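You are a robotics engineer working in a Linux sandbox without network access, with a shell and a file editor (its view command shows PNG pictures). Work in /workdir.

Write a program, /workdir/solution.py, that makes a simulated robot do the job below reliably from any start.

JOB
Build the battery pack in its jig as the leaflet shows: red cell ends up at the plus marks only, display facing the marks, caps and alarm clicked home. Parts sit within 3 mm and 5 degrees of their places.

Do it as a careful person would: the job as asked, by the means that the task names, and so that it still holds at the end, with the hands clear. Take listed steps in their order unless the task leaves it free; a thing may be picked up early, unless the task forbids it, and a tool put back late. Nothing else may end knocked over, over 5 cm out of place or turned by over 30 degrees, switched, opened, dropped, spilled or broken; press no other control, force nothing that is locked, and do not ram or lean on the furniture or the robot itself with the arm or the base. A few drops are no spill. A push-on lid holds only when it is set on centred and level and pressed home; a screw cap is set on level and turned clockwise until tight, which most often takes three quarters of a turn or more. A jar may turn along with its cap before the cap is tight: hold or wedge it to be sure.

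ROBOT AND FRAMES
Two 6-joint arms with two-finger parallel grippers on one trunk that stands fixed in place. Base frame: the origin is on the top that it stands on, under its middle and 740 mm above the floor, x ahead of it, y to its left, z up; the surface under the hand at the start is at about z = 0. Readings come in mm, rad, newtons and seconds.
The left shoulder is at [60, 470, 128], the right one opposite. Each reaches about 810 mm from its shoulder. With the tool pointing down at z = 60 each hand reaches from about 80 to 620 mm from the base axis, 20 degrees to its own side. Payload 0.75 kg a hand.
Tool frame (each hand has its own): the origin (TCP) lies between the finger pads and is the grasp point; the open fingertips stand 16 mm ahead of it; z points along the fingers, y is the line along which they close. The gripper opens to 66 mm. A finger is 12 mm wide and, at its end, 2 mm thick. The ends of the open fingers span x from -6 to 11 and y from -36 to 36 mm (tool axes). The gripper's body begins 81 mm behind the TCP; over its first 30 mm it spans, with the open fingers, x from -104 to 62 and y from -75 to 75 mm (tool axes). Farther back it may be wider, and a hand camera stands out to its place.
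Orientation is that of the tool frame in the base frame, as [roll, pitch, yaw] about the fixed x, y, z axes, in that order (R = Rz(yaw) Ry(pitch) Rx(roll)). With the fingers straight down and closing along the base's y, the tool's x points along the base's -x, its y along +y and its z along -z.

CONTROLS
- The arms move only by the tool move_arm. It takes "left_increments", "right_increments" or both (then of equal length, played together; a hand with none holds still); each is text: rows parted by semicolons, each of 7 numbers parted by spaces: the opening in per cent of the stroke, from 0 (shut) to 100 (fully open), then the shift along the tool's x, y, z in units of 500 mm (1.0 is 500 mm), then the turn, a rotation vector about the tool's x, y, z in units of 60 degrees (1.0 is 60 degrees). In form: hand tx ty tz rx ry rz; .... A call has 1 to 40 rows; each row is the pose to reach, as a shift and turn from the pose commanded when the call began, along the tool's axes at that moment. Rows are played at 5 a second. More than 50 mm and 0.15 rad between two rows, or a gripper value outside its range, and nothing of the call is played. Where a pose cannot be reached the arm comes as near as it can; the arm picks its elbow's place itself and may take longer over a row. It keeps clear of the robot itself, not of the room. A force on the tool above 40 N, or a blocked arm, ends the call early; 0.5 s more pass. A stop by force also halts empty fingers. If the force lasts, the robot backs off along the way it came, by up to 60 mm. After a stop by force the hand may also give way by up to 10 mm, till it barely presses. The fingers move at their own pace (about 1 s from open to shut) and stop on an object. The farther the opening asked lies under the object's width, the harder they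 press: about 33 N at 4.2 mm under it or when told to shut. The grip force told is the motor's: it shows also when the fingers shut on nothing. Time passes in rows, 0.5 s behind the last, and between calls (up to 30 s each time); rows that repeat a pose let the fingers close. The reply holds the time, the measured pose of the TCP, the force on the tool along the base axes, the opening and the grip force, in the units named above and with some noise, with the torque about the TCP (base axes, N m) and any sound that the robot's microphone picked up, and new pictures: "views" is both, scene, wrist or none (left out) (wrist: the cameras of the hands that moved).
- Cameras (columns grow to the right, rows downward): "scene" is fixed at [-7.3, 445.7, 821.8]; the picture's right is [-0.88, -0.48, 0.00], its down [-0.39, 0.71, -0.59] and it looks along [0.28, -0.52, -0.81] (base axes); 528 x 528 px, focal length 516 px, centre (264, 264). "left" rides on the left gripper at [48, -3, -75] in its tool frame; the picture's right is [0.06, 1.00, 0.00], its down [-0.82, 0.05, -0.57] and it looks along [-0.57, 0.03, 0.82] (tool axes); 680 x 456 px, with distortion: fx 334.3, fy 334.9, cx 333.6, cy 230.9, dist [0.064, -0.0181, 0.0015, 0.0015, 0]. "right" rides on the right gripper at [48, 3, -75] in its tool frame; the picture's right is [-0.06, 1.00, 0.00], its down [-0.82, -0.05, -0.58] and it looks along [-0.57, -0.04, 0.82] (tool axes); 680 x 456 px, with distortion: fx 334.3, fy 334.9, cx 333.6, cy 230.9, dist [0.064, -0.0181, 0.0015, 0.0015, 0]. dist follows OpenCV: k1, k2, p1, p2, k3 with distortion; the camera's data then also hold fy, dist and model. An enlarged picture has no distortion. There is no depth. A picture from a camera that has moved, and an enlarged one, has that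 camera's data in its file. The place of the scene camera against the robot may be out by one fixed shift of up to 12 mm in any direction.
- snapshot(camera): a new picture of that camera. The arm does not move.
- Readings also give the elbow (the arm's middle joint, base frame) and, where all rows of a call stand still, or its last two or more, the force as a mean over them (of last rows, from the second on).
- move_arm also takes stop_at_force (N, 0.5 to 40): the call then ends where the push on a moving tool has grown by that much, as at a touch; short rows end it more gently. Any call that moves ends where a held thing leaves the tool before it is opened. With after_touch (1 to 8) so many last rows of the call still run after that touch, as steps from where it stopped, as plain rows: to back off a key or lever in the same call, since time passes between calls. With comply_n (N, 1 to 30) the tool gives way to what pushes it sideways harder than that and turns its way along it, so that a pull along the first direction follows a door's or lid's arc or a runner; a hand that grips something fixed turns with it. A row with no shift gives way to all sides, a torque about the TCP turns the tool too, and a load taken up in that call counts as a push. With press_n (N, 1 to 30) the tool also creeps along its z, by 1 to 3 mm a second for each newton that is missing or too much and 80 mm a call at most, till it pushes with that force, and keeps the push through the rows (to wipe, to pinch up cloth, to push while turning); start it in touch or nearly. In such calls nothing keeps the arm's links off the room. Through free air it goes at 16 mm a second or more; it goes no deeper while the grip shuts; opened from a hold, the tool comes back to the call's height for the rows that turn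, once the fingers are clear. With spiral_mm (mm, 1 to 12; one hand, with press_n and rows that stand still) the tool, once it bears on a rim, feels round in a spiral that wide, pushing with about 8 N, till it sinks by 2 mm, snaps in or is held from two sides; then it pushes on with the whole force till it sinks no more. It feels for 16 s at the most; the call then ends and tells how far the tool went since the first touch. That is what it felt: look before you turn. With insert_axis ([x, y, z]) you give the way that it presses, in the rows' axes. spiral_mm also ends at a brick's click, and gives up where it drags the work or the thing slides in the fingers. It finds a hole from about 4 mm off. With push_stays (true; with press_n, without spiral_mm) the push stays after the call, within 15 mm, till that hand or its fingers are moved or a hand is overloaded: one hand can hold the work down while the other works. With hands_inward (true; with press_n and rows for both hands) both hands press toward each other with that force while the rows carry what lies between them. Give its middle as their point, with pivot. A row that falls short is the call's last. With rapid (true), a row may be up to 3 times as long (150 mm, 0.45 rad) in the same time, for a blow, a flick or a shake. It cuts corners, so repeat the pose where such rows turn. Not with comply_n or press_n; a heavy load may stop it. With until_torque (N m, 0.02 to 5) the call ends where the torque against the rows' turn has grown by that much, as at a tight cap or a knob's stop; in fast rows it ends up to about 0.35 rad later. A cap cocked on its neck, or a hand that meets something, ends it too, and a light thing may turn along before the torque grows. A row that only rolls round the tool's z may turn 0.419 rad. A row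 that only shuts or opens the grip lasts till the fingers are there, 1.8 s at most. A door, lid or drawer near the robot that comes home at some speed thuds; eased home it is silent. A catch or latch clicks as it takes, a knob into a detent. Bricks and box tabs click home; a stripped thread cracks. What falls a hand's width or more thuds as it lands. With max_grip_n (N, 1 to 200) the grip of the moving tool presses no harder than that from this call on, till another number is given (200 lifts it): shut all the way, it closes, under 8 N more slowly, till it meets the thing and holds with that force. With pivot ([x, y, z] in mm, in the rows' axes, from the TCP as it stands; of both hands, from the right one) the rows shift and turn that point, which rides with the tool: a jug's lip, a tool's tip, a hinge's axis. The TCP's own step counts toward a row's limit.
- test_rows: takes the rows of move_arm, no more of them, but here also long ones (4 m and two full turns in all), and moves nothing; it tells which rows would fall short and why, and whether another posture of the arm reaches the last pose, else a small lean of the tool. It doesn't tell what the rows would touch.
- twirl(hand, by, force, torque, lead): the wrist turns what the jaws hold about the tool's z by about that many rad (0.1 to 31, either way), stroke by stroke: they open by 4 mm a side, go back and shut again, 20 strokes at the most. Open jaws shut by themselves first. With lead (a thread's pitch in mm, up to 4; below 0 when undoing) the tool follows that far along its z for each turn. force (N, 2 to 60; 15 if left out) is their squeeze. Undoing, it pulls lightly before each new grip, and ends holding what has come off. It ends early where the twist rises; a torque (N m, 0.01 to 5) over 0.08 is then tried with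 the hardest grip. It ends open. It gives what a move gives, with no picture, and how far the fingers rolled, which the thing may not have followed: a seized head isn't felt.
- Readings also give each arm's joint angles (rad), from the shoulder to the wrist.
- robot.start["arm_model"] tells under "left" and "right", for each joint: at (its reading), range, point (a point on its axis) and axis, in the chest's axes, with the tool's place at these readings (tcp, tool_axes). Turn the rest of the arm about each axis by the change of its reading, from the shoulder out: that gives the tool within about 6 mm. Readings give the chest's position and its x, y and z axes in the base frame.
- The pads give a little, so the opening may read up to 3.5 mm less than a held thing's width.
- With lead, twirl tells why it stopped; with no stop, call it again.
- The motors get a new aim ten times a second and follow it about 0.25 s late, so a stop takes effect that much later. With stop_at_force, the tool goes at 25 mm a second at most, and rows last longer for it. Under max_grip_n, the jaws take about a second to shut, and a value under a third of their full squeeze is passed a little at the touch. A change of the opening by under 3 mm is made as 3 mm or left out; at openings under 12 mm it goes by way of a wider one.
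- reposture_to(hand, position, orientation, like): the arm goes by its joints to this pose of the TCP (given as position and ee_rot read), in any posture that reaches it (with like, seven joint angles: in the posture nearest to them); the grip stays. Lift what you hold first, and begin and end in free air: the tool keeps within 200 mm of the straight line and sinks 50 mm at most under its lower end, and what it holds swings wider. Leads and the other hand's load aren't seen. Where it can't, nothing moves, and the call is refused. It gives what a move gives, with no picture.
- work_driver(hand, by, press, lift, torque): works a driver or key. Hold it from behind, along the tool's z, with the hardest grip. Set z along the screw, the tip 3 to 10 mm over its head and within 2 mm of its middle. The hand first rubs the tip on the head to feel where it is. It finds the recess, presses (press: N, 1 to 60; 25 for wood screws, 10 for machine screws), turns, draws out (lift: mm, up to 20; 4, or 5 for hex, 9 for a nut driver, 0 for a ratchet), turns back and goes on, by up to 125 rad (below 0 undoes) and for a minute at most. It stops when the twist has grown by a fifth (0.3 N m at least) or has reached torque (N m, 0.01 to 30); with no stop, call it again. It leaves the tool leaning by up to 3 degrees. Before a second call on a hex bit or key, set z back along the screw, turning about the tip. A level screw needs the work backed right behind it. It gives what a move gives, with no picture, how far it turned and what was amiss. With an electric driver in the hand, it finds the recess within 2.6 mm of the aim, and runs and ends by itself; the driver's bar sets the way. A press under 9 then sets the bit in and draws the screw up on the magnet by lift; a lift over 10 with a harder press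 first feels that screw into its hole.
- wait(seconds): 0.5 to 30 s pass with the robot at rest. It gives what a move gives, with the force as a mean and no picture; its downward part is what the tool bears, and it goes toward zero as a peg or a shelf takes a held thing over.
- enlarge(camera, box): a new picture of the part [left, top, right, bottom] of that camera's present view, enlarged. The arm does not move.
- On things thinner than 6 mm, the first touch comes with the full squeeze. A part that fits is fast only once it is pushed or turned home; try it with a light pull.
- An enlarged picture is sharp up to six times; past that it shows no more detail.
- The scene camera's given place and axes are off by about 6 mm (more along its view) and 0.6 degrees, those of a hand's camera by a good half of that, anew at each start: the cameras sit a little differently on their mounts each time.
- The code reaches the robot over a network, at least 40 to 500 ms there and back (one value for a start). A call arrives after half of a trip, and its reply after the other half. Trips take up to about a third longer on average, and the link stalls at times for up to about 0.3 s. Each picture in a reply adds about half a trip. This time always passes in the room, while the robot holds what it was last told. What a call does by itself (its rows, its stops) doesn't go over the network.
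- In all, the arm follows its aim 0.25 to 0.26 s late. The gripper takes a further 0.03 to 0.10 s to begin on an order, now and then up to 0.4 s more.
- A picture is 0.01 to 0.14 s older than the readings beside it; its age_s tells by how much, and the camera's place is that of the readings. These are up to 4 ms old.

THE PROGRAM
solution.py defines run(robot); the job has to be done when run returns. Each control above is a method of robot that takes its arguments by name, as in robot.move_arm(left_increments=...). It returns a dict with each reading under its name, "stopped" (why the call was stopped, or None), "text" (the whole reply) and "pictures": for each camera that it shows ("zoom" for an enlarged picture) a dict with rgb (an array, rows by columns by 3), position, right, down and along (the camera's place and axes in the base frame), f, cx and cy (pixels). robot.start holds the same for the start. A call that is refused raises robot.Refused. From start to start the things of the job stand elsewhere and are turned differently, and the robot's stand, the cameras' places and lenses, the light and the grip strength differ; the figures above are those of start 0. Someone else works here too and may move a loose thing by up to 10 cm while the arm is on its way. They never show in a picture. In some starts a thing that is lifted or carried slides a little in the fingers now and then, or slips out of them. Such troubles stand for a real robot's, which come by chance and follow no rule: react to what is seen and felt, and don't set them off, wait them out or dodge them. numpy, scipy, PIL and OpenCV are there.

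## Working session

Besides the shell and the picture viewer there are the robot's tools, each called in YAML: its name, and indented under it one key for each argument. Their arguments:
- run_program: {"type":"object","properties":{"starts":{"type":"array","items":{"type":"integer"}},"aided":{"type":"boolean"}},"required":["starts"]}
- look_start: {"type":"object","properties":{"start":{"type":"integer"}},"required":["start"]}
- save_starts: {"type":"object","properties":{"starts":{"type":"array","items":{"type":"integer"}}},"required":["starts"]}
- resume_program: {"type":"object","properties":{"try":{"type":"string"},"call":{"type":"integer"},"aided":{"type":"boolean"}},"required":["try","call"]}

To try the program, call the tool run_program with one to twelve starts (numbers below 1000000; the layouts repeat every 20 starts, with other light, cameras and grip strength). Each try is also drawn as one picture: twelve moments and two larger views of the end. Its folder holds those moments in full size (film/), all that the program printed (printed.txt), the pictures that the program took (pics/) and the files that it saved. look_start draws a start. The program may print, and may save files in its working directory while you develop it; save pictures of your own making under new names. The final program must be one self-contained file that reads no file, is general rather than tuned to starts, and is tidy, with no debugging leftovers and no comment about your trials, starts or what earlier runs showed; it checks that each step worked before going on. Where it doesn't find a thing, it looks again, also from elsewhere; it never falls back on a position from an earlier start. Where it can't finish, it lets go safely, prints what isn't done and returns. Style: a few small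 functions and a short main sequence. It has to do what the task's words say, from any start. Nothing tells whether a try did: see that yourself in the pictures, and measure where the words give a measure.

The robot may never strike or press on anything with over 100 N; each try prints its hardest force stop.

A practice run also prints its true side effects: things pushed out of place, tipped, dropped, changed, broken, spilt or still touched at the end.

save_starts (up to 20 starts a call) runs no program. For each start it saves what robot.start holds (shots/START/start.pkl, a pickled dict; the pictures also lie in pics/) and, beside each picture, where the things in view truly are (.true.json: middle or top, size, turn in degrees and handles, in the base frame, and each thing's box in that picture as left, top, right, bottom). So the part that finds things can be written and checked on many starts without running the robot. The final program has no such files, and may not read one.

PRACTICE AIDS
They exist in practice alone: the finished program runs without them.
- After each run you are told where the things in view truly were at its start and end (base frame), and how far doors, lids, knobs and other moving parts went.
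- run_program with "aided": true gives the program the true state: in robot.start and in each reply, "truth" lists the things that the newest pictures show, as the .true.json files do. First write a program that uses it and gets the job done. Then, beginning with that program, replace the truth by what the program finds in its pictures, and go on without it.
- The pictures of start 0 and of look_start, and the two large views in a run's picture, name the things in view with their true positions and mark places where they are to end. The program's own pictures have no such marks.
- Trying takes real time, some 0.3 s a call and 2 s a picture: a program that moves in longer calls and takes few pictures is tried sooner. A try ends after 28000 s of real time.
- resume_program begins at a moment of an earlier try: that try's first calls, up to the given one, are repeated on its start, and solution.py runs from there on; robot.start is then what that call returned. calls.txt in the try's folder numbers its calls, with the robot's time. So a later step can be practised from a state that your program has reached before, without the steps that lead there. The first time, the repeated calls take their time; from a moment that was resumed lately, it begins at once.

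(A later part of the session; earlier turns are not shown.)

```bash
cd /workdir && cat src/d_fit.py src/e_hand.py src/f_arm.py
```

```text
# ---------------------------------------------------------------- pictures and fitting

def stated_pose(picture):
    axes = np.array([picture[k] for k in ("right", "down", "along")]).T
    return pose(picture["position"], Rotation.from_matrix(axes).as_matrix())


class View:
    """A picture without distortion, and the pose of the camera that took it."""

    def __init__(self, picture, at=None):
        self.rgb, self.f = picture["rgb"], picture["f"]
        self.centre = np.array([picture["cx"], picture["cy"]]) - 0.5
        if "dist" in picture:
            lens = np.array([[self.f, 0, self.centre[0]], [0, picture["fy"], self.centre[1]], [0, 0, 1]])
            plain = np.array([[self.f, 0, self.centre[0]], [0, self.f, self.centre[1]], [0, 0, 1]])
            self.rgb = cv2.undistort(self.rgb, lens, np.array(picture["dist"], float), None, plain)
        self.pose = stated_pose(picture) if at is None else at
        self.soft = cv2.GaussianBlur(np.float32(self.rgb), (0, 0), 0.7)
        self.open = (self.rgb.max(2) > 0).astype(np.uint8)
        self.open[:3] = self.open[-3:] = self.open[:, :3] = self.open[:, -3:] = 0

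    @property
    def eye(self):
        return self.pose[:3, 3]

    def project(self, points):
        p = apply(inv(self.pose), points)
        return self.centre + self.f * p[..., :2] / np.maximum(p[..., 2:], 1)

    def rays(self, pixels):
        flat = (np.asarray(pixels, float) - self.centre) / self.f
        return unit(np.concatenate([flat, np.ones_like(flat[..., :1])], -1) @ self.pose[:3, :3].T)

    def on_level(self, pixels, z):
        ray = self.rays(pixels)
        return self.eye + ray * (z - self.eye[2]) / np.minimum(ray[..., 2:], -0.05)

    def shows(self, pixels):
        return sample(self.open, pixels, cv2.INTER_NEAREST) > 0


def sample(image, pixels, mode=cv2.INTER_LINEAR):
    grid = np.float32(pixels) if pixels.ndim == 3 else np.float32(pixels)[:, None]
    if not grid.size:
        return np.zeros(pixels.shape[:-1] + image.shape[2:], image.dtype)
    out = cv2.remap(image, grid, None, mode)
    return out if pixels.ndim == 3 else out[:, 0]


def trace(bodies, eye, rays):
    """Range and paint of what each ray meets first, among the bodies and the table."""
    far = np.where(rays[:, 2] < 0, -eye[2] / np.minimum(rays[:, 2], -1e-9), np.inf)
    paint = np.full(len(rays), HUE["wood"])
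    for shape, at in bodies:
        reach, hue = shape.cast(apply(inv(at), eye), rays @ at[:3, :3])
        paint = np.where(reach < far, hue, paint)
        far = np.minimum(far, reach)
    return far, paint


def visible_edges(view, shape, at, others):
    """Edge points of a body that a view should show: place, pixel, normal and the paints on both sides."""
    corner, point, along = shape.edges_from(apply(inv(at), view.eye))
    corner, point, along = apply(at, corner), apply(at, point), along @ at[:3, :3].T
    pixel = view.project(corner)
    run = view.project(corner + 0.1 * along) - pixel
    reach = np.linalg.norm(corner - view.eye, axis=1)
    keep = np.flatnonzero(view.shows(pixel) & (np.linalg.norm(run, axis=1) * reach > 0.03 * view.f))
    bodies = [(shape, at)] + list(others)
    keep = keep[trace(bodies, view.eye, unit(corner[keep] - view.eye))[0] > reach[keep] - 0.5]
    point, pixel, normal, scale = point[keep], pixel[keep], unit(run[keep, ::-1] * (1, -1)), view.f / reach[keep]
    beside = np.concatenate([pixel + k * normal for k in (-3, -1, 1, 3)])
    paint = trace(bodies, view.eye, view.rays(beside))[1].reshape(4, -1).T
    keep = (paint[:, 0] == paint[:, 1]) & (paint[:, 2] == paint[:, 3]) & ((paint[:, 1] != paint[:, 2]) | (scale > 2.5))
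    return point[keep], view.project(point[keep]), normal[keep], paint[keep, 1:3]


def edge_response(view, pixel, normal, paints, span):
    """At every pixel step along each edge's normal: the gradient, and how like that edge it looks."""
    line = pixel[:, None] + np.arange(-span - 1, span + 2)[None, :, None] * normal[:, None]
    across = (normal[:, ::-1] * (1, -1))[:, None]
    profile = sum(sample(view.soft, line + k * across) for k in (-1.3, 0, 1.3)) / 3
    slope = tones(profile[:, 2:]) - tones(profile[:, :-2])
    wanted = TONES[paints[:, 1]] - TONES[paints[:, 0]]
    agree = np.clip(1.5 * (unit(slope) * unit(wanted)[:, None]).sum(2), 0, 1)
    agree = np.where(paints[:, :1] != paints[:, 1:], agree, 0.5)
    power, free = (slope ** 2).sum(2), sample(view.open, line, cv2.INTER_NEAREST)
    like = agree * power / (power + 0.07 ** 2) * free[:, 2:] * free[:, :-2]
    return np.linalg.norm(profile[:, 2:] - profile[:, :-2], axis=2), like


def edge_rows(view, point, normal, frame):
    """Pixels that each edge point moves along its normal per mm and degree that the frame moves."""
    local = apply(inv(view.pose), point)
    towards = np.c_[normal, -(normal * local[:, :2]).sum(1) / local[:, 2]] * (view.f / local[:, 2:])
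    towards = towards @ view.pose[:3, :3].T @ frame[:3, :3]
    return np.c_[towards, np.radians(np.cross(apply(inv(frame), point), towards))]


def nearest_peaks(strength, like, guess, width):
    """For each edge point the best gradient peak near the guess: its offset and its worth."""
    span = strength.shape[1] // 2
    left, mid, right = strength[:, :-2], strength[:, 1:-1], strength[:, 2:]
    peak = (mid >= left) & (mid > right)
    where = np.arange(1 - span, span) + 0.5 * (right - left) / np.maximum(2 * mid - left - right, 1e-6) * peak
    worth = peak * like[:, 1:-1] * np.exp(-0.5 * ((where - guess[:, None]) / width) ** 2)
    best = np.arange(len(mid)), worth.argmax(1)
    return where[best], worth[best]


def coarse_shift(rows, response, spread):
    """The pose change, searched from many draws of the prior, under which most edge points fall on edges."""
    rarity = ((rows @ np.linalg.inv(rows.T @ rows + np.linalg.inv(spread))) * rows).sum(1)
    pick = RNG.choice(len(rows), 400, p=rarity / rarity.sum())
    rows, response, span = rows[pick], np.pad(response[pick], ((0, 0), (1, 1))), response.shape[1] // 2 + 1
    prior, offsets = np.linalg.inv(spread), np.arange(-span, span + 1)
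    outer = (rows[:, :, None] * rows[:, None]).reshape(-1, 36)
    tries = (RNG.normal(size=(1500, 6)) * RNG.uniform(0, 1.4, (1500, 1))) @ np.linalg.cholesky(spread).T
    for blur, keep in zip(np.geomspace(max(span / 12, 1.5), 1.0, 5), (120, 60, 30, 15, 8)):
        mass = gaussian_filter1d(response, blur, axis=1, mode="constant")
        centre = gaussian_filter1d(response * offsets, blur, axis=1, mode="constant") / (mass + 1e-6)
        mass[:, [0, -1]] = 0
        for _ in range(4):
            index = np.arange(len(rows)), np.clip(np.rint(tries @ rows.T) + span, 0, 2 * span).astype(int)
            trust = mass[index] * blur
            best = np.argsort(0.002 * ((tries @ prior) * tries).sum(1) - np.sqrt(trust + 0.05).mean(1))[:keep]
            trust = trust[best] * 100 / len(rows) / blur ** 2
            pull = (trust * centre[index[0], index[1][best]]) @ rows
            tries = np.linalg.solve((trust @ outer).reshape(-1, 6, 6) + prior, pull[..., None])[..., 0]
    return tries[0]


def fit(shape, at, views, sigma, others=(), frame=None, coarse=True, edges=visible_edges):
    """Moves a body till its edges lie on those in the views.

    sigma is how unsure its pose is (mm and degrees, along and about the axes of frame).
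    Returns the pose, the share of its edges that was found, and what the views tell of the pose.
    """
    frame = at if frame is None else frame
    spread = np.diag(np.square(sigma, dtype=float)) if np.ndim(sigma) == 1 else sigma
    prior, total = np.linalg.inv(spread), np.zeros(6)
    share, info = 0.0, np.zeros((6, 6))
    for wide in ((True, False, False) if coarse else (False, False)):
        now = frame @ step(total) @ inv(frame) @ at
        seen = [(view, *edges(view, shape, now, others)) for view in views]
        seen = [s for s in seen if len(s[1]) > 3]
        if sum(len(s[1]) for s in seen) < 12:
            return at, 0.0, np.zeros((6, 6))
        rows = np.concatenate([edge_rows(s[0], s[1], s[3], frame @ pose(total[:3])) for s in seen])
        span = int(np.clip(2.5 * np.sqrt(((rows @ spread) * rows).sum(1)).mean() + 4, 8, 90)) if wide else 7
        strength, like = map(np.concatenate, zip(*(edge_response(s[0], *s[2:], span) for s in seen)))
        change = np.zeros(6)
        if wide:
            change = coarse_shift(rows, like ** 2, spread)
        for width in (3, 2.2, 1.6, 1.2, 1.2):
            where, worth = nearest_peaks(strength, like, rows @ change, width)
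            trust = worth / max(1.0, worth.sum() / 40) / 0.6 ** 2
            info = (rows.T * trust) @ rows
            change = np.linalg.solve(info + prior, (rows.T * trust) @ where - prior @ total)
        total = unstep(pose(total[:3]) @ step(change) @ step(np.r_[0, 0, 0, total[3:]]))
        share = worth.sum() / sum(np.where(s[4][:, 0] == s[4][:, 1], 0.5, 1.0).sum() for s in seen)
    return frame @ step(total) @ inv(frame) @ at, share, info


# ---------------------------------------------------------------- the hand (tool axes)

TIP, OPEN = 16.0, 66.0
# Sections of a finger: z, its x from and to, and its inner and outer face beyond half the opening.
FINGER = np.array([[TIP, -5.1, 5.1, 0.8, 2.1], [-18.7, -18.5, 11.8, 4.6, 16.7],
                   [-38.7, -26.3, 21.0, 6.8, 26.0], [-50, -30, 31, 7, 29], [-72, -24, 24, 7, 29]])
# The rest of the hand as boxes: rail, camera, mount and wrist.
PALM = [((-24, -78, -102), (30, 78, -73)), ((30, -12, -95), (64, 12, -68)),
        ((-106, -32, -135), (-40, 32, -92)), ((-38, -42, -235), (38, 42, -100))]


def finger_corners(opening, side, z):
    x0, x1, inner, outer = (np.interp(-z, -FINGER[:, 0], FINGER[:, k]) for k in range(1, 5))
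    return np.array([(x, side * (opening / 2 + y), z) for x, y in ((x0, inner), (x1, inner), (x1, outer), (x0, outer))])


def hand_points(opening):
    """Points on the outside of the hand, and for each its grade: fingertip, finger or palm."""
    sections = [finger_corners(opening, side, z) for side in ENDS for z in (TIP, 10, 2, -8, -18, -28, -38, -50, -62)]
    points = [np.r_[corners, (corners[::2] + corners[1::2]) / 2] for corners in sections]
    for lo, hi in PALM:
        grid = lattice(*(np.linspace(a, b, int((b - a) / 28) + 2) for a, b in zip(lo, hi)))
        points.append(grid[((grid == lo) | (grid == hi)).any(1)])
    points = np.concatenate(points)
    return points, np.digitize(-points[:, 2], [0, 65])


def hide_fingers(view, tool, opening):
    for side in ENDS:
        for near, far in zip(FINGER[:-1, 0], FINGER[1:, 0]):
            corners = np.r_[finger_corners(opening, side, near), finger_corners(opening, side, far)]
            outline = cv2.convexHull(np.int32(np.rint(view.project(apply(tool, corners)))))
            cv2.fillConvexPoly(view.open, outline, 0)
            cv2.polylines(view.open, [outline], True, 0, int(view.f / 70))


def finger_edges(view, opening, tool, _others):
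    """The outline of the fingertips, in the form that visible_edges gives."""
    found = []
    for side in ENDS:
        tip, root = finger_corners(opening, side, TIP), finger_corners(opening, side, -18.7)
        middle = view.project(apply(tool, np.r_[tip, root].mean(0)))
        for a, b in ((tip[0], tip[1]), (tip[0], root[0]), (tip[2], root[2])):
            point = apply(tool, a + np.linspace(0.1, 0.9, 12)[:, None] * (b - a))
            pixel = view.project(point)
            normal = unit(pixel[-1] - pixel[0])[::-1] * (1, -1)
            normal *= np.sign(normal @ (pixel[0] - middle))
            found.append((point, pixel, normal + 0 * pixel, np.tile([HUE["black"], HUE["silver"]], (12, 1))))
    return [np.concatenate(column) for column in zip(*found)]


def true_mount(pictures, mount, opening):
    """The camera's pose on the hand, from where its pictures show the fingers."""
    views = [View(picture, mount) for picture in pictures]
    tool = np.eye(4)
    for sigma in ([5, 5, 6, 0.3, 0.3, 0.3], [2, 2, 3, 0.2, 0.2, 0.2]):
        tool, share, _ = fit(opening, tool, views, sigma, frame=mount, edges=finger_edges)
    return inv(tool) @ mount, share


# ---------------------------------------------------------------- the arms

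SHOULDER = dict(left=(60, 470, 128), right=(60, -470, 128))
LINKS = ((0 * Z, Z), (0 * Z, Y), (60 * X + 300 * Z, Y), (300 * Z, Z), (0 * Z, Y), (0 * Z, Z))
WRIST = 199.7
LEAN_BACK, STRETCH = -34, 28  # the least readings of shoulder and elbow; the room ends behind the shoulder
FRICTION = np.array([0.12, 0.6, 0.4, 0.13, 0.25, 0.18])  # how far each joint trails its aim
STIFFNESS = np.radians([43, 265, 227, 10, 37, 10])  # N m per degree
TOUCH = 7.5  # the upward force, as read, that friction alone does not explain
# How far the readings may be from the truth: joint zeros, flex per N m, the arm's foot, the tool.
ERRORS = np.ravel([[2.5] * 6, [0.01, 0.4, 0.6, 1.5, 1.5, 0.01], [12, 12, 3, 0.3, 0.3, 1.5], [3, 3, 3, 0.7, 0.7, 0.7]])
UNMODELLED = np.diag(np.square([1.0, 1.0, 1.0, 0.25, 0.25, 0.2]))


def chain(q):
    """The tool's pose from the shoulder, and each joint's place and axis."""
    at, places, axes = np.eye(4), [], []
    for k, (shift, axis) in enumerate(LINKS):
        at = at @ pose(shift) @ turn(axis, q[..., k])
        places.append(at[..., :3, 3])
        axes.append(at[..., :3, :3] @ axis)
    return at @ pose(WRIST * Z), np.stack(places, -2), np.stack(axes, -2)


def unchain(tool):
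    """The joint angles for a tool pose from the shoulder; a stretched arm where it is too far."""
    wrist = tool[..., :3, 3] - WRIST * tool[..., :3, 2]
    upper, kink, fore = norm(LINKS[2][0]), np.radians(angle(LINKS[2][0], Z)), norm(LINKS[3][0])
    bend = np.arccos(np.clip(((wrist ** 2).sum(-1) - upper ** 2 - fore ** 2) / (2 * upper * fore), -1, 1))
    lean = np.radians(angle(wrist, Z)) - np.arctan2(fore * np.sin(bend), upper + fore * np.cos(bend)) - kink
    waist, lean, bend = np.degrees([np.arctan2(wrist[..., 1], wrist[..., 0]), lean, bend + kink])
    m = turn(Y, -lean - bend) @ turn(Z, -waist) @ tool
    hand = np.degrees([np.arctan2(m[..., 1, 2], m[..., 0, 2]), np.arccos(np.clip(m[..., 2, 2], -1, 1)),
                       np.arctan2(m[..., 2, 1], -m[..., 2, 0])])
    return np.stack([waist, lean, bend, *hand], -1)


def levers(q, point):
    """Torque at each joint per newton of upward force at a point of the hand."""
    tool, places, axes = chain(q)
    return np.cross(axes, (tool @ pose(point))[..., None, :3, 3] - places)[..., 2] / 1000


def weight(q):
    return -7.4 * levers(q, -120 * Z)


def strain(q):
    """How awkward a posture is: near a joint's stop, leaning back, stretched, or with a straight wrist."""
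    easy = np.array([[-150, -20, 62, -70, 50, -140], [150, 55, 150, 70, 108, 140]])
    worst = np.array([[-170, -32, 36, -130, 18, -168], [170, 67, 172, 130, 121, 168]])
    return (20 * np.maximum((q[..., None, :] - easy) / (worst - easy), 0) ** 4).sum((-1, -2))


class Arm:
    """One arm: what it reads, where it truly is, and how to get it somewhere."""

    def __init__(self, robot, side):
        self.robot, self.side, self.foot = robot, side, pose(SHOULDER[side])
        self.errors, self.spread, self.sightings = 0 * ERRORS, np.diag(ERRORS ** 2), []
        self.held, self.local, self.clicked = None, np.eye(4), False
        self.note(robot.start)
        self.aim, self.opening, self.sag = self.q, OPEN, np.zeros(6)
        self.stated_mount = inv(self.read) @ stated_pose(robot.start["pictures"][side])
        self.mount = true_mount([robot.start["pictures"][side]], self.stated_mount, self.width)[0]

    def note(self, reply):
        turned = Rotation.from_euler("xyz", reply[self.side + "_ee_rot"]).as_matrix()
        self.read, self.width = pose(reply[self.side + "_position"], turned), reply[self.side + "_gripper_width"]
        self.q, self.force = unchain(inv(self.foot) @ self.read), np.array(reply[self.side + "_wrist_force"])
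        heard = reply["text"].partition("heard:")[2].partition("\n")[0]
        self.reply, self.clicked = reply, self.clicked or "snap" in heard or "click" in heard

    def model(self, q, errors=None):
        """The true pose of the tool at these joint readings."""
        zero, flex, foot, tool = np.split(self.errors if errors is None else errors, 4, axis=-1)
        return self.foot @ step(foot) @ chain(q + zero + flex * weight(q))[0] @ step(tool) @ self.local

    @property
    def tool(self):
        return self.model(self.q)

    def joints(self, tool):
        """The joint readings at which the tool truly has this pose."""
        zero, flex, foot, offset = np.split(self.errors, 4)
        q = plain = unchain(inv(self.foot @ step(foot)) @ tool @ inv(step(offset) @ self.local)) - zero
        for _ in range(2):
            q = plain - flex * weight(q)
        return q

    def misses(self, q, cameras):
        """How far these camera poses are from the model's, and how that changes with the model's errors."""
        nudged = self.errors + 0.01 * np.eye(len(ERRORS) + 1, len(ERRORS), -1)
        miss = unstep(inv(cameras) @ self.model(q, nudged[:, None]) @ self.mount)
        return miss[0], np.moveaxis(miss[1:] - miss[0], 0, -1) / 0.01

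    def learn(self, camera, info):
        """Refits the model with one more sighting of where the camera truly is. What is left over holds locally."""
        self.sightings.append((self.q, camera, info @ inv(np.eye(6) + UNMODELLED @ info)))
        q, cameras, trust = map(np.array, zip(*self.sightings))
        self.local = np.eye(4)
        for robust in (0, 0, 1, 1):
            miss, slope = self.misses(q, cameras)
            held = trust / (1 + robust * np.einsum("ni,nij,nj->n", miss, trust, miss) / 20)[:, None, None]
            pull = slope.swapaxes(1, 2) @ held
            self.spread = inv((pull @ slope).sum(0) + np.diag(ERRORS ** -2.0))
            gradient = (pull @ miss[..., None]).sum(0)[:, 0] + self.errors / ERRORS ** 2
            self.errors = self.errors - self.spread @ gradient
        self.local = self.mount @ step(-UNMODELLED @ trust[-1] @ self.misses(q, cameras)[0][-1]) @ inv(self.mount)

    def doubt(self):
        """The covariance of the camera's pose, in its own axes."""
        slope = self.misses(self.q[None], self.tool @ self.mount)[1][0]
        return slope @ self.spread @ slope.T + UNMODELLED

    def play(self, aims, pace=45.0, **options):
        """Sends joint aims as rows of at most pace mm."""
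        rows = []
        for a, b in zip([self.aim, *aims], aims):
            shift, spin = norm(unstep(inv(chain(a)[0]) @ chain(b)[0]).reshape(2, 3), axis=1)
            n = int(max(shift / pace, spin / 6.0, np.abs(b - a).max() / 6.0)) + 1
            rows += list(np.linspace(a, b, n + 1)[1:])
        for first in range(0, len(rows), 18):
            part = np.array(rows[first:first + 18])
            moves = unstep(inv(chain(self.aim)[0]) @ chain(part)[0]) / np.repeat([500, 60], 3)
            percent = min(100 * self.opening / OPEN, 100)
            text = "; ".join(" ".join(f"{v:.5f}" for v in (percent, *move)) for move in moves)
            self.note(self.robot.move_arm(**{self.side + "_increments": text}, **options))
            self.aim = self.q if self.reply["stopped"] else part[-1]
            TRACE(self)
            if self.reply["stopped"]:
                raise Trouble(f"the {self.side} arm was stopped ({self.reply['stopped']})")

    def follow(self, path, pace=45.0):
        """Moves through these joint readings, aiming ahead by what friction and sag take off."""
        if (np.min(path, axis=0)[1:3] < (LEAN_BACK - 4, STRETCH - 1)).any():
            raise Trouble("the place is out of reach")
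        aims, lead = [], np.clip(self.aim + self.sag - self.q, -FRICTION, FRICTION)
        for move, q in zip(np.diff([self.q, *path], axis=0), path):
            lead = np.clip(lead + 4 * move, -FRICTION, FRICTION)
            aims.append(q - self.sag + lead)
        self.play(aims, pace)
        moved = (np.abs(lead) >= FRICTION) & (np.ptp([*path], axis=0) > 3)
        self.sag = np.clip(self.sag + 0.5 * moved * (self.q - path[-1]), -1, 1)

    def line(self, tool, pace=8.0):
        """Moves the tool straight to a pose."""
        here = self.tool
        move = unstep(inv(here) @ tool)
        parts = np.linspace(0, 1, int(norm(move) / (0.8 * pace)) + 3)[1:, None]
        self.follow(self.joints(here @ step(parts * move)), pace)

    def plumb(self, tool, point=TIP * Z, entry=0.0, firm=TOUCH, within=0.5):
        """Goes straight up or down to a pose in short steps, steering a point of the hand along the plumb line.

        The steps are shortest near both ends and entry mm above the pose. What bars the way is pushed
        straight down with up to firm newtons, or till it clicks. Gives the height that is left.
        """
        goal, steered, self.clicked = apply(tool, point), np.zeros(2), False
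        first = left = apply(self.tool, point)[2] - goal[2]
        self.line(pose((first - np.clip(first, -3, 3)) * Z) @ tool)
        for _ in range(150):
            here, before = apply(self.tool, point), left
            left = here[2] - goal[2]
            barred = self.force[2] > TOUCH and before - left < 0.5 and first > 0
            STEP(self, here - goal, unstep(self.tool @ inv(tool))[3:], barred)
            pushed = self.clicked and first > 0 or barred and self.force[2] > firm or norm(self.force) > 35
            if pushed or left * np.sign(first) < within:
                break
            if barred:
                change = -2.0 * levers(self.q, point) / STIFFNESS
            else:
                stride = np.clip(min(abs(left), abs(left - entry), abs(left - first) + 5) / 3, max(1, within), 8)
                play = np.repeat([0.8 * (0 < left < entry - 1), 0.2], 3)
                miss = np.r_[goal - here, unstep(tool @ inv(self.tool))[3:]]
                move = np.clip(0.7 * (miss - np.clip(miss, -play, play)), -1.5, 1.5) * (1, 1, 1, 0.4, 0.4, 0.4)
                move[2] = -np.sign(first) * (0.4 if 0 < left - entry < 5 and norm(miss[:2]) > 1.3 else stride)
                now = self.tool
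                change = self.joints(pose(here) @ step(move) @ pose(-here) @ now) - self.joints(now)
                steered += move[:2]
            if norm(steered) > 25:
                raise Trouble(f"the {self.side} hand is caught on something")
            self.play([self.aim + change / 2, self.aim + change])
        return left

    def relax(self):
        """Stops pushing, and stays in place."""
        self.play([self.q - self.sag] * 2, 6)

    def grip(self, width):
        self.opening = width
        self.play([self.aim] * 3)

    def view(self, picture):
        tool = self.tool
        view = View(picture, tool @ self.mount @ inv(self.read @ self.stated_mount) @ stated_pose(picture))
        hide_fingers(view, tool, self.width)
        return view

    def look(self):
        self.play([self.aim], views="wrist")
        return self.view(self.reply["pictures"][self.side])

    def zoom(self, points):
        """An enlarged view that holds these points, as far as the camera has them in sight."""
        plain = self.robot.start["pictures"][self.side]
        size = np.array(plain["rgb"].shape[1::-1])
        local = apply(inv(self.tool @ self.mount), points)
        pixels = np.clip((plain["cx"], plain["cy"]) + plain["f"] * local[:, :2] / np.maximum(local[:, 2:], 1), 0, size)
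        half = size * np.clip((np.ptp(pixels, axis=0) / size).max() * 0.55, 1 / 10, 0.49)
        middle = np.clip((pixels.min(0) + pixels.max(0)) / 2, half, size - half)
        box = [int(v) for v in (*(middle - half), *(middle + half))]
        return self.view(self.robot.enlarge(camera=self.side, box=box)["pictures"]["zoom"])
```

```bash
cd /workdir && cat src/g_bench.py src/h_see.py src/i_recognise.py
```

```text
# ---------------------------------------------------------------- the bench as a map of heights

GRID = np.stack(np.meshgrid(np.arange(-100, 760, 2.0), np.arange(-640, 640, 2.0), [0], indexing="ij"), -1)[:, :, 0]


def spot(points):
    """The map's indices under these points."""
    index = np.clip((points[..., :2] - GRID[0, 0, :2]) / 2 + 0.5, 0, np.array(GRID.shape[:2]) - 1).astype(int)
    return index[..., 0], index[..., 1]


def around(point, mm):
    return norm(GRID - point * (1, 1, 0), axis=2) < mm


def widen(image, mm):
    return cv2.dilate(image, cv2.getStructuringElement(cv2.MORPH_ELLIPSE, (2 * (mm // 2) + 1,) * 2))


def relief(bodies):
    top = np.zeros(GRID.shape[:2], np.float32)
    for shape, at in bodies:
        i, j = spot(apply(at, shape.corners))
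        patch = np.s_[i.min():i.max() + 1, j.min():j.max() + 1]
        eye = at[:3, 3] + 1e6 * Z
        far = shape.cast(apply(inv(at), eye), unit(GRID[patch].reshape(-1, 3) - eye) @ at[:3, :3])[0]
        top[patch] = np.maximum(top[patch], eye[2] - far.reshape(top[patch].shape))
    return top


class Bench:
    """All that is known: both arms, the board, the parts, and where other things stand."""

    def __init__(self, robot):
        self.robot, self.arms = robot, [Arm(robot, side) for side in SHOULDER]
        self.board, self.parts, self.clutter = None, [], relief([(STAND, np.eye(4))])
        self.mistaken = []  # the finds that a closer look did not bear out

    def bodies(self, *but):
        known = [(part.kind.shape, part.at) for part in self.parts if part not in but]
        return known if BOARD in but else known + [(BOARD, self.board)]

    def heights(self, *but):
        return np.maximum(self.clutter, relief(self.bodies(*but)))


def clearances(heights):
    """The heights as fingertips, fingers, palm and forearm have to keep them."""
    return np.array([widen(heights, side) + above for side, above in ((2, 0.7), (6, 4), (18, 8), (40, 25))])


def hand_cost(arm, tools, opening, clear):
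    """How unwise each tool pose is, for the joints and for what the arm would come near."""
    points, grade = hand_points(opening)
    q = arm.joints(tools)
    cost = strain(q)
    good = cost < 60
    points = apply(tools[good], points)
    under = spot(points)
    touch, near = ((clear[(grade + k, *under)] - points[..., 2]).max(1) for k in (0, 1))
    elbow, wrist = (chain(q[good])[1][:, 2:4] + arm.foot[:3, 3]).swapaxes(0, 1)
    forearm = np.linspace(elbow, wrist, 8, axis=1)
    touch = np.maximum(touch, (clear[3][spot(forearm)] + 20 - forearm[..., 2]).max(1))
    cost[good] += 15 * np.sqrt(np.maximum(touch, 0)) + 0.25 * np.clip(near, 0, 16)
    return np.where(good, cost, 1e3)


def parking(arm):
    return arm.foot @ turn(Z, -15 * np.sign(arm.foot[1, 3])) @ pose((260, 0, 110)) @ turn(Y, 180)


def park(bench, *arms):
    for arm in arms:
        if norm(arm.tool[:3, 3] - parking(arm)[:3, 3]) > 60:
            carry(bench, arm, parking(arm))


def travel(bench, arm, tool):
    """Parks the other arm and takes this one's tool to a pose, or as near above it as is safe."""
    park(bench, *(other for other in bench.arms if other is not arm))
    carry(bench, arm, tool)


def carry(bench, arm, tool):
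    """Takes the tool towards a pose by its joints, keeping above whatever is in the way."""
    ends = np.array([arm.q, arm.joints(tool)])
    tools = arm.model(np.linspace(*ends, int(np.ptp(ends, axis=0).max() / 2.5) + 2))
    points = hand_points(max(arm.width, arm.opening))[0]
    if arm.held:
        points = np.r_[points, apply(arm.held.place, arm.held.kind.skin[0])]
    points = apply(tools, points)
    rise = (np.maximum(widen(bench.heights(arm.held), 24), 72)[spot(points)] + 20 - points[..., 2]).max(1)
    rise = maximum_filter1d(np.clip(rise, 0, 150), 5)
    first, rise = rise[0], np.maximum(rise, gaussian_filter1d(rise, 2))
    path = arm.joints(pose(rise[:, None] * Z) @ tools)
    path[:, 1:3] = np.maximum(path[:, 1:3] + np.minimum(path[:, 1:2] - LEAN_BACK, 0), (LEAN_BACK, STRETCH))
    if first > 8:
        arm.plumb(pose(min(first, 45) * Z) @ arm.tool, within=4)
        arm.line(arm.model(path[0]), 15)
    arm.follow([*path[2:-1:2], path[-1]])


def vantage(bench, arm, point, distance, wish):
    """A tool pose near the wished turn from which the camera has a clear view of the point, and its cost."""
    yaw, lean, tip = np.meshgrid(np.arange(-180, 180, 15), np.arange(-45, 46, 15), np.arange(-30, 31, 15))
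    turns = (wish @ turn(Z, yaw) @ turn(Y, lean) @ turn(X, tip)).reshape(-1, 4, 4)
    turns = turns[angle(turns[:, :3, 2], -Z) < 50]
    tools = pose(point) @ turns @ pose(-arm.mount[:3, 3] - distance * apply(turn(Y, -18), Z))
    heights = bench.heights()
    sight = point + np.linspace(22, distance, 60)[:, None] * unit((tools @ arm.mount)[:, None, :3, 3] - point)
    cost = hand_cost(arm, tools, OPEN, clearances(np.maximum(heights, 45) + 15))
    cost += 20 * (widen(heights, 6)[spot(sight)] > sight[..., 2]).any(1)
    cost += (norm(unstep(inv(wish) @ turns)[:, 3:], axis=1) / 25) ** 2
    return tools[cost.argmin()], cost.min()


# ---------------------------------------------------------------- finding the board

# Where the left hand looks, from the board's middle, and how it is turned and leant. The right one mirrors it.
VIEWPOINTS = np.array([(-10, 90, 0, 0), (-50, 60, -70, -15), (-110, 90, -160, 0), (-160, 240, -90, 0),
                       (-150, 130, -20, 10), (-230, 240, 0, 0), (-50, 190, 70, 0), (-20, 150, 135, 0)])


def table_tones(view, z=0.0):
    """The picture laid onto the map, and where on the map it shows anything."""
    pixels = view.project(GRID + z * Z)
    return tones(sample(view.soft, pixels)), view.shows(pixels)


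def find_board(view):
    """The board's pose in a picture, and the share of its edges that was found."""
    tone, shown = table_tones(view, BOARD_TOP)
    green = shown & (tone[..., 0] < -0.14) & (tone[..., 1] < -0.02)
    evidence = np.float32(green - 0.5 * (shown & (tone[..., 0] > 0.05) & (tone[..., 1] < -0.12)))[::2, ::2]
    window = np.stack(np.mgrid[-80:81, -80:81, 0:1], -1)[:, :, 0] * 4.0
    found = []
    for yaw in range(0, 180, 3):
        inside = (np.abs(apply(turn(Z, -yaw), window)) <= BOARD.half[0] + Z).all(2)
        cover = cv2.filter2D(evidence, -1, np.float32(inside), borderType=cv2.BORDER_CONSTANT)
        found.append((cover.max(), yaw, GRID[::2, ::2].reshape(-1, 3)[cover.argmax()]))
    _, yaw, middle = max(found, key=lambda f: f[0])
    fits = []
    for flip in (0, 180):
        at = pose(middle) @ turn(Z, yaw + flip) @ pose(-BOARD.mid[0] * X)
        for sigma in ([15, 15, 6, 0.5, 0.5, 3], [4, 4, 4, 0.4, 0.4, 1]):
            at, share, _ = fit(BOARD, at, [view], sigma)
        fits.append((pose(at[:3, 3] * (1, 1, 0)) @ turn(Z, np.degrees(np.arctan2(at[1, 0], at[0, 0]))), share))
    return max(fits, key=lambda f: f[1])


def sight_board(bench, arm):
    """Takes a picture, and learns from the board in it where the arm truly is."""
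    arm.local = np.eye(4)
    view, doubt = arm.look(), arm.doubt()
    best = None, 0.0, None
    for wide in (1.5, 3, 12):
        at = fit(BOARD, bench.board, [view], wide * doubt, bench.bodies(BOARD), view.pose)[0]
        found = fit(BOARD, at, [view], 6 * UNMODELLED, bench.bodies(BOARD), view.pose)
        best = found if found[1] > best[1] + 0.03 else best
        if best[1] > 0.45:
            break
    at, share, info = best
    DEBUG('  sight', arm.side, 'share %.2f' % share, unstep(inv(view.pose) @ bench.board @ inv(at) @ view.pose) if share else '', np.sqrt(np.diag(inv(info + inv(UNMODELLED)))) if share else '')
    if share > 0.33:
        arm.learn(bench.board @ inv(at) @ view.pose, info)
        view.pose = arm.tool @ arm.mount
    return view


def survey(bench, vary):
    """Pictures of the whole bench from both hands. With vary, they are taken from somewhat other places."""
    views = []
    for arm in bench.arms:
        side, taken, arm.opening = np.sign(arm.foot[1, 3]), [], OPEN
        for x, y, yaw, lean in VIEWPOINTS + vary * RNG.uniform(-25, 25, VIEWPOINTS.shape) * (1, 1, 1, 0):
            point = apply(bench.board, BOARD.mid[0]) + (x, side * y, 0)
            travel(bench, arm, vantage(bench, arm, point, 330, turn(Z, side * yaw) @ turn(Y, 180 + lean))[0])
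            taken.append((sight_board(bench, arm), arm.q))
        arm.local = np.eye(4)
        for view, q in taken:
            view.pose = arm.model(q) @ arm.mount
            views.append(view)
    return views


def find_clutter(bench, views):
    """Heights to keep off: the robot's stand, and wherever the views show something wide instead of bare table."""
    board = widen(np.uint8(relief([(BOARD, bench.board)]) > 0), 10)
    bare, seen = 0, 0
    for view in views:
        tone, shown = table_tones(view)
        wood = shown & (widen(board, 90) > board) & (norm(tone[..., :2] - TONES[HUE["wood"], :2], axis=2) < 0.15)
        if wood.sum() > 500:
            red, blue, bright = np.moveaxis(tone - np.median(tone[wood], axis=0), 2, 0)
            off = np.abs(red - blue) + 0.5 * np.abs(red + blue) + 0.4 * np.maximum(-bright - 0.05, 0)
            bare, seen = bare + (shown & (off < 0.1)), seen + shown
    other = cv2.medianBlur(np.uint8((bare < 0.3 * seen) > board), 7)
    other = cv2.morphologyEx(other, cv2.MORPH_OPEN, widen(np.pad(np.uint8([[1]]), 11), 22))
    depth = 2 * cv2.distanceTransform(widen(other, 4), cv2.DIST_L2, 3)
    return np.maximum(np.minimum(12 * depth, np.clip(1.6 * depth, 90, 150)), relief([(STAND, np.eye(4))]))


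# ---------------------------------------------------------------- recognising the parts

def likelihoods(rgb):
    """How likely these colours are under each paint: plain, in glare, or black in the table's or the mat's light."""
    paints = np.array(list(PAINT.values()))
    tone, like = tones(rgb)[..., None, :], 0
    shaded = [(0.15 * (paints.max(1) < 60), paints * light) for light in ((0.6, 0.48, 0.35), (0.38, 0.5, 0.42))]
    for share, colours in [(1, paints), (0.5, 1.15 * paints + 40)] + shaded:
        typical = tones(np.minimum(colours, 255))
        strength, out, off = norm(typical[:, :2], axis=1), unit(typical[:, :2] + 1e-4), tone - typical
        across = out[:, ::-1] * (1, -1)
        miss = np.stack([(off[..., :2] * out).sum(-1), (off[..., :2] * across).sum(-1), off[..., 2]], -1)
        spread = np.c_[0.04 + 0.2 * strength, 0.04 + 0.07 * strength, 0.17 + 0 * strength]
        spread[[HUE["wood"], HUE["mat"]], :2] = 0.055, 0.04
        like = like + share * np.float32((1 + ((miss / spread) ** 2).sum(-1) / 6) ** -4 / spread.prod(1))
    return like


class Evidence:
    """For every second pixel of a view, how much it speaks for each paint rather than for the bare bench."""

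    def __init__(self, bench, view, *sought):
        self.view, rgb = view, view.soft[::2, ::2]
        self.pixels = np.dstack(np.meshgrid(*map(np.arange, rgb.shape[1::-1]))) * 2
        ground = view.on_level(self.pixels, BOARD_TOP)
        inside = (BOARD.half[0] - np.abs(apply(inv(bench.board), ground) - BOARD.mid[0]))[..., :2].min(2)
        weight = view.open[::2, ::2] * (inside > -230) * np.where(bench.clutter[spot(ground)] > 0, 0.2, 1)
        gain = ((rgb + 1) / np.where(inside[..., None] > 0, PAINT["mat"], PAINT["wood"]))[weight == 1]
        like = likelihoods(rgb / (np.median(gain, axis=0) if len(gain) > 500 else 1))
        bare = (like[..., HUE["wood"]] * (inside < 6) + like[..., HUE["mat"]] * (inside > -6))[..., None]
        self.votes = np.float32(weight[..., None] * (like - bare - 3) / (like + bare + 12))
        for shape, at in bench.bodies(*sought):
            self.explain(shape, at)

    def explain(self, shape, at):
        """Lets a known body account for the pixels that it covers."""
        for lo, hi, paint in zip(shape.lo, shape.hi, shape.paint):
            corners = apply(at, lattice(*zip(lo, hi)))
            if paint != HUE["mat"] and apply(inv(self.view.pose), corners)[:, 2].min() > 20:
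                outline = cv2.convexHull(np.int32(np.rint(self.view.project(corners) / 2)))
                covered = widen(cv2.fillConvexPoly(np.zeros(self.votes.shape[:2], np.uint8), outline, 1), 2) > 0
                alike = norm(TONES[:, :2] - TONES[paint, :2], axis=1) < 0.25
                votes = self.votes[covered]
                self.votes[covered] = np.maximum(votes, 0) * ~alike * (votes[:, paint, None] < 0.2)


def support(kind, poses, evidence, count=400):
    """The evidence for a part at each of these poses, and how much of it could have been seen."""
    points, normals, paints = (column[:count] for column in kind.skin)
    points, normals = apply(poses, points), normals @ poses[:, :3, :3].swapaxes(1, 2)
    total, seen = 0, 0
    for one in evidence:
        to_eye = one.view.eye - points[:, 0]
        facing = np.maximum(normals @ (350 * to_eye / (to_eye ** 2).sum(1, keepdims=True))[..., None], 0)[..., 0]
        index = np.clip(one.view.project(points) / 2 + 0.5, 0, one.pixels[-1, -1] / 2).astype(int)
        votes = one.votes[index[..., 1], index[..., 0], paints]
        total, seen = total + (facing * votes).mean(1), seen + (facing * np.abs(votes)).mean(1)
    return total, seen


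def draw_poses(kind, evidence, floor, likely, count):
    """Resting poses that put some point of the part on some pixel of its main paint."""
    points, _, paints = kind.skin
    main = np.bincount(paints).argmax()
    poses = turn(Z, RNG.uniform(0, 360, count)) @ RNG.choice(kind.rests, count)
    point = apply(poses, RNG.choice(points[paints == main], count)[:, None])[:, 0]
    for one, k in zip(evidence, np.array_split(np.arange(count), len(evidence))):
        weight = cv2.erode(np.maximum(one.votes[..., main], 0), np.ones((2, 2))) ** 4
        weight = (weight * likely[spot(one.view.on_level(one.pixels, 20))]).ravel() + 1e-9
        pixels = RNG.choice(one.pixels.reshape(-1, 2), len(k), p=weight / weight.sum())
        level = floor[spot(one.view.on_level(pixels, point[k, 2:]))][:, None] + RNG.exponential(3, (len(k), 1))
        poses[k, :3, 3] += one.view.on_level(pixels, point[k, 2:] + level) - point[k]
    return poses


def improve(kind, poses, evidence, floor, likely, keeps=(40, 40, 30, 30, 20, 20, 12, 12, 8, 8, 6, 6, 4, 4)):
    """Jiggles the most promising poses towards more evidence and a likely way to lie. Gives the best."""
    size = kind.shape.bounds[1] - kind.shape.bounds[0]
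    sigma = np.r_[2 + size / 8, 200 / np.maximum(size[[1, 2, 1]], size[[2, 0, 0]]) + 3]
    score = support(kind, poses, evidence, 60)[0] * likely[spot(poses[:, :3, 3])]
    for keep, scale in zip(keeps, np.geomspace(1, 0.15, len(keeps))):
        jiggle = RNG.normal(size=(keep, 30, 6)) * sigma * scale * (RNG.random((keep, 30, 6)) < 0.5)
        jiggle[:, 0] = 0
        tries = poses[np.argsort(-score)[:keep], None] @ pose(kind.middle) @ step(jiggle) @ pose(-kind.middle)
        tilt = angle(tries[..., None, 2, :3], kind.rests[:, 2, :3]).min(-1)
        points = apply(tries, kind.skin[0][:80])
        gap = (points[..., 2] - floor[spot(points)]).min(-1)
        scores = support(kind, tries.reshape(-1, 4, 4), evidence, int(60 / scale))[0].reshape(keep, -1)
        scores *= np.where(scores > 0, likely[spot(points.mean(-2))] / (1 + (tilt / 80) ** 2 + (gap / 20) ** 2), 1)
        poses, score = tries[np.arange(keep), scores.argmax(1)], scores.max(1)
    return poses[score.argmax()]


def recognise(bench, kind, evidence, near=None):
    """The best supported pose of one more part of this kind, anywhere or near a point; or None."""
    built = bench.bodies(*(part for part in bench.parts if part.seat is None))
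    floor = cv2.erode(relief(built), np.ones((3, 3)))
    possible = np.where(cv2.erode(bench.clutter, np.ones((9, 9))) > 25, 0.2, 1.0)
    likely = possible * np.where(bench.clutter > 0, 0.6, 1.0)
    for part in bench.mistaken:
        likely = likely / (1 + (part.kind is kind) * around(part.middle, 40))
    if near is not None:
        likely = possible * around(near, 50)
    for _ in range(4):
        at = improve(kind, draw_poses(kind, evidence, floor, likely, 5000), evidence, floor, likely)
        total, seen = np.ravel(support(kind, at[None], evidence))
        DEBUG(kind.name, apply(at, kind.middle), 'total %.2f quality %.2f' % (total, total / (seen + 0.05)))
        for one in evidence:
            one.explain(kind.shape, at)
        if total * possible[spot(apply(at, kind.middle))] > 0.3 * (seen + 0.05):
            return at


def take_stock(bench, views):
    """Finds the clutter and all the parts that are not yet built in."""
    bench.parts = [part for part in bench.parts if part.seat is not None]
    bench.clutter = find_clutter(bench, views)
    evidence = [Evidence(bench, view) for view in views]
    for kind in KINDS:
        for _ in range(kind.count - sum(part.kind is kind for part in bench.parts)):
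            at = recognise(bench, kind, evidence)
            if at is not None:
                bench.parts.append(Part(kind, at))


def flaws(view, shape, at):
    """How much the picture has of edges on a body's plain faces, and of plainness where it has a hole."""
    pixels = np.dstack(np.meshgrid(*map(np.arange, view.open.shape[::-1])))[::3, ::3]
    far, paint = shape.cast(apply(inv(at), view.eye), view.rays(pixels.reshape(-1, 2)) @ at[:3, :3])
    body = np.uint8(far < np.inf).reshape(pixels.shape[:2]) & view.open[::3, ::3]
    hole = body & (paint == HUE["dark"]).reshape(body.shape)
    plain, size = body - hole, int(0.4 * view.f / norm(at[:3, 3] - view.eye) + 0.5)
    for pixel in visible_edges(view, shape, at, ())[1]:
        cv2.circle(plain, np.int32(np.rint(pixel / 3)), size, 0, -1)
    bright = tones(cv2.blur(view.soft, (3, 3))[::3, ::3])[..., 2]
    slope = cv2.morphologyEx(bright, cv2.MORPH_GRADIENT, np.ones((2, 2)))
    stray = (slope[cv2.erode(plain, np.ones((3, 3))) > 0] > 0.06).sum() / (plain.sum() + 50)
    even = hole.sum() > 40 and np.ptp(np.percentile(bright[cv2.erode(hole, np.ones((2, 2))) > 0], [5, 95])) < 0.04
    return 2 * stray + 0.2 * even


def best_way_up(kind, at, views, others):
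    """Tries all the ways a part could lie near this pose on close views. Gives the best, and its merit."""
    middle = apply(at, kind.middle)
    flat = at[:3, np.abs(at[2, :3]).argmin()]
    yaws = turn(Z, np.degrees(np.arctan2(flat[1], flat[0])) + np.arange(0, 360, 30))
    ways = [at]
    for way in (yaws[:, None] @ pose(rot=kind.rests[:, :3, :3])).reshape(-1, 4, 4):
        if all(norm(unstep(inv(way) @ old @ kind.twins)[:, 3:], axis=1).min() > 14 for old in ways):
            ways.append(pose(middle) @ way @ pose(-kind.middle))
    for sigma, some, keep in (([3, 3, 3, 5, 5, 9], views[:1], 6), ([3, 3, 3, 5, 5, 5], views, 1)):
        tried = []
        for way in ways:
            merit = 0
            for view in some:
                way, share, _ = fit(kind.shape, way, [view], sigma, others, pose(apply(way, kind.middle)))
                merit += (share - (flaws(view, kind.shape, way) if keep == 1 else 0)) / len(some)
            tried.append((merit, way))
        merits, ways = zip(*sorted(tried, key=lambda t: -t[0])[:keep])
        DEBUG('   merits', np.array(sorted(t[0] for t in tried)[::-1][:4]))
    return ways[0], merits[0]
```

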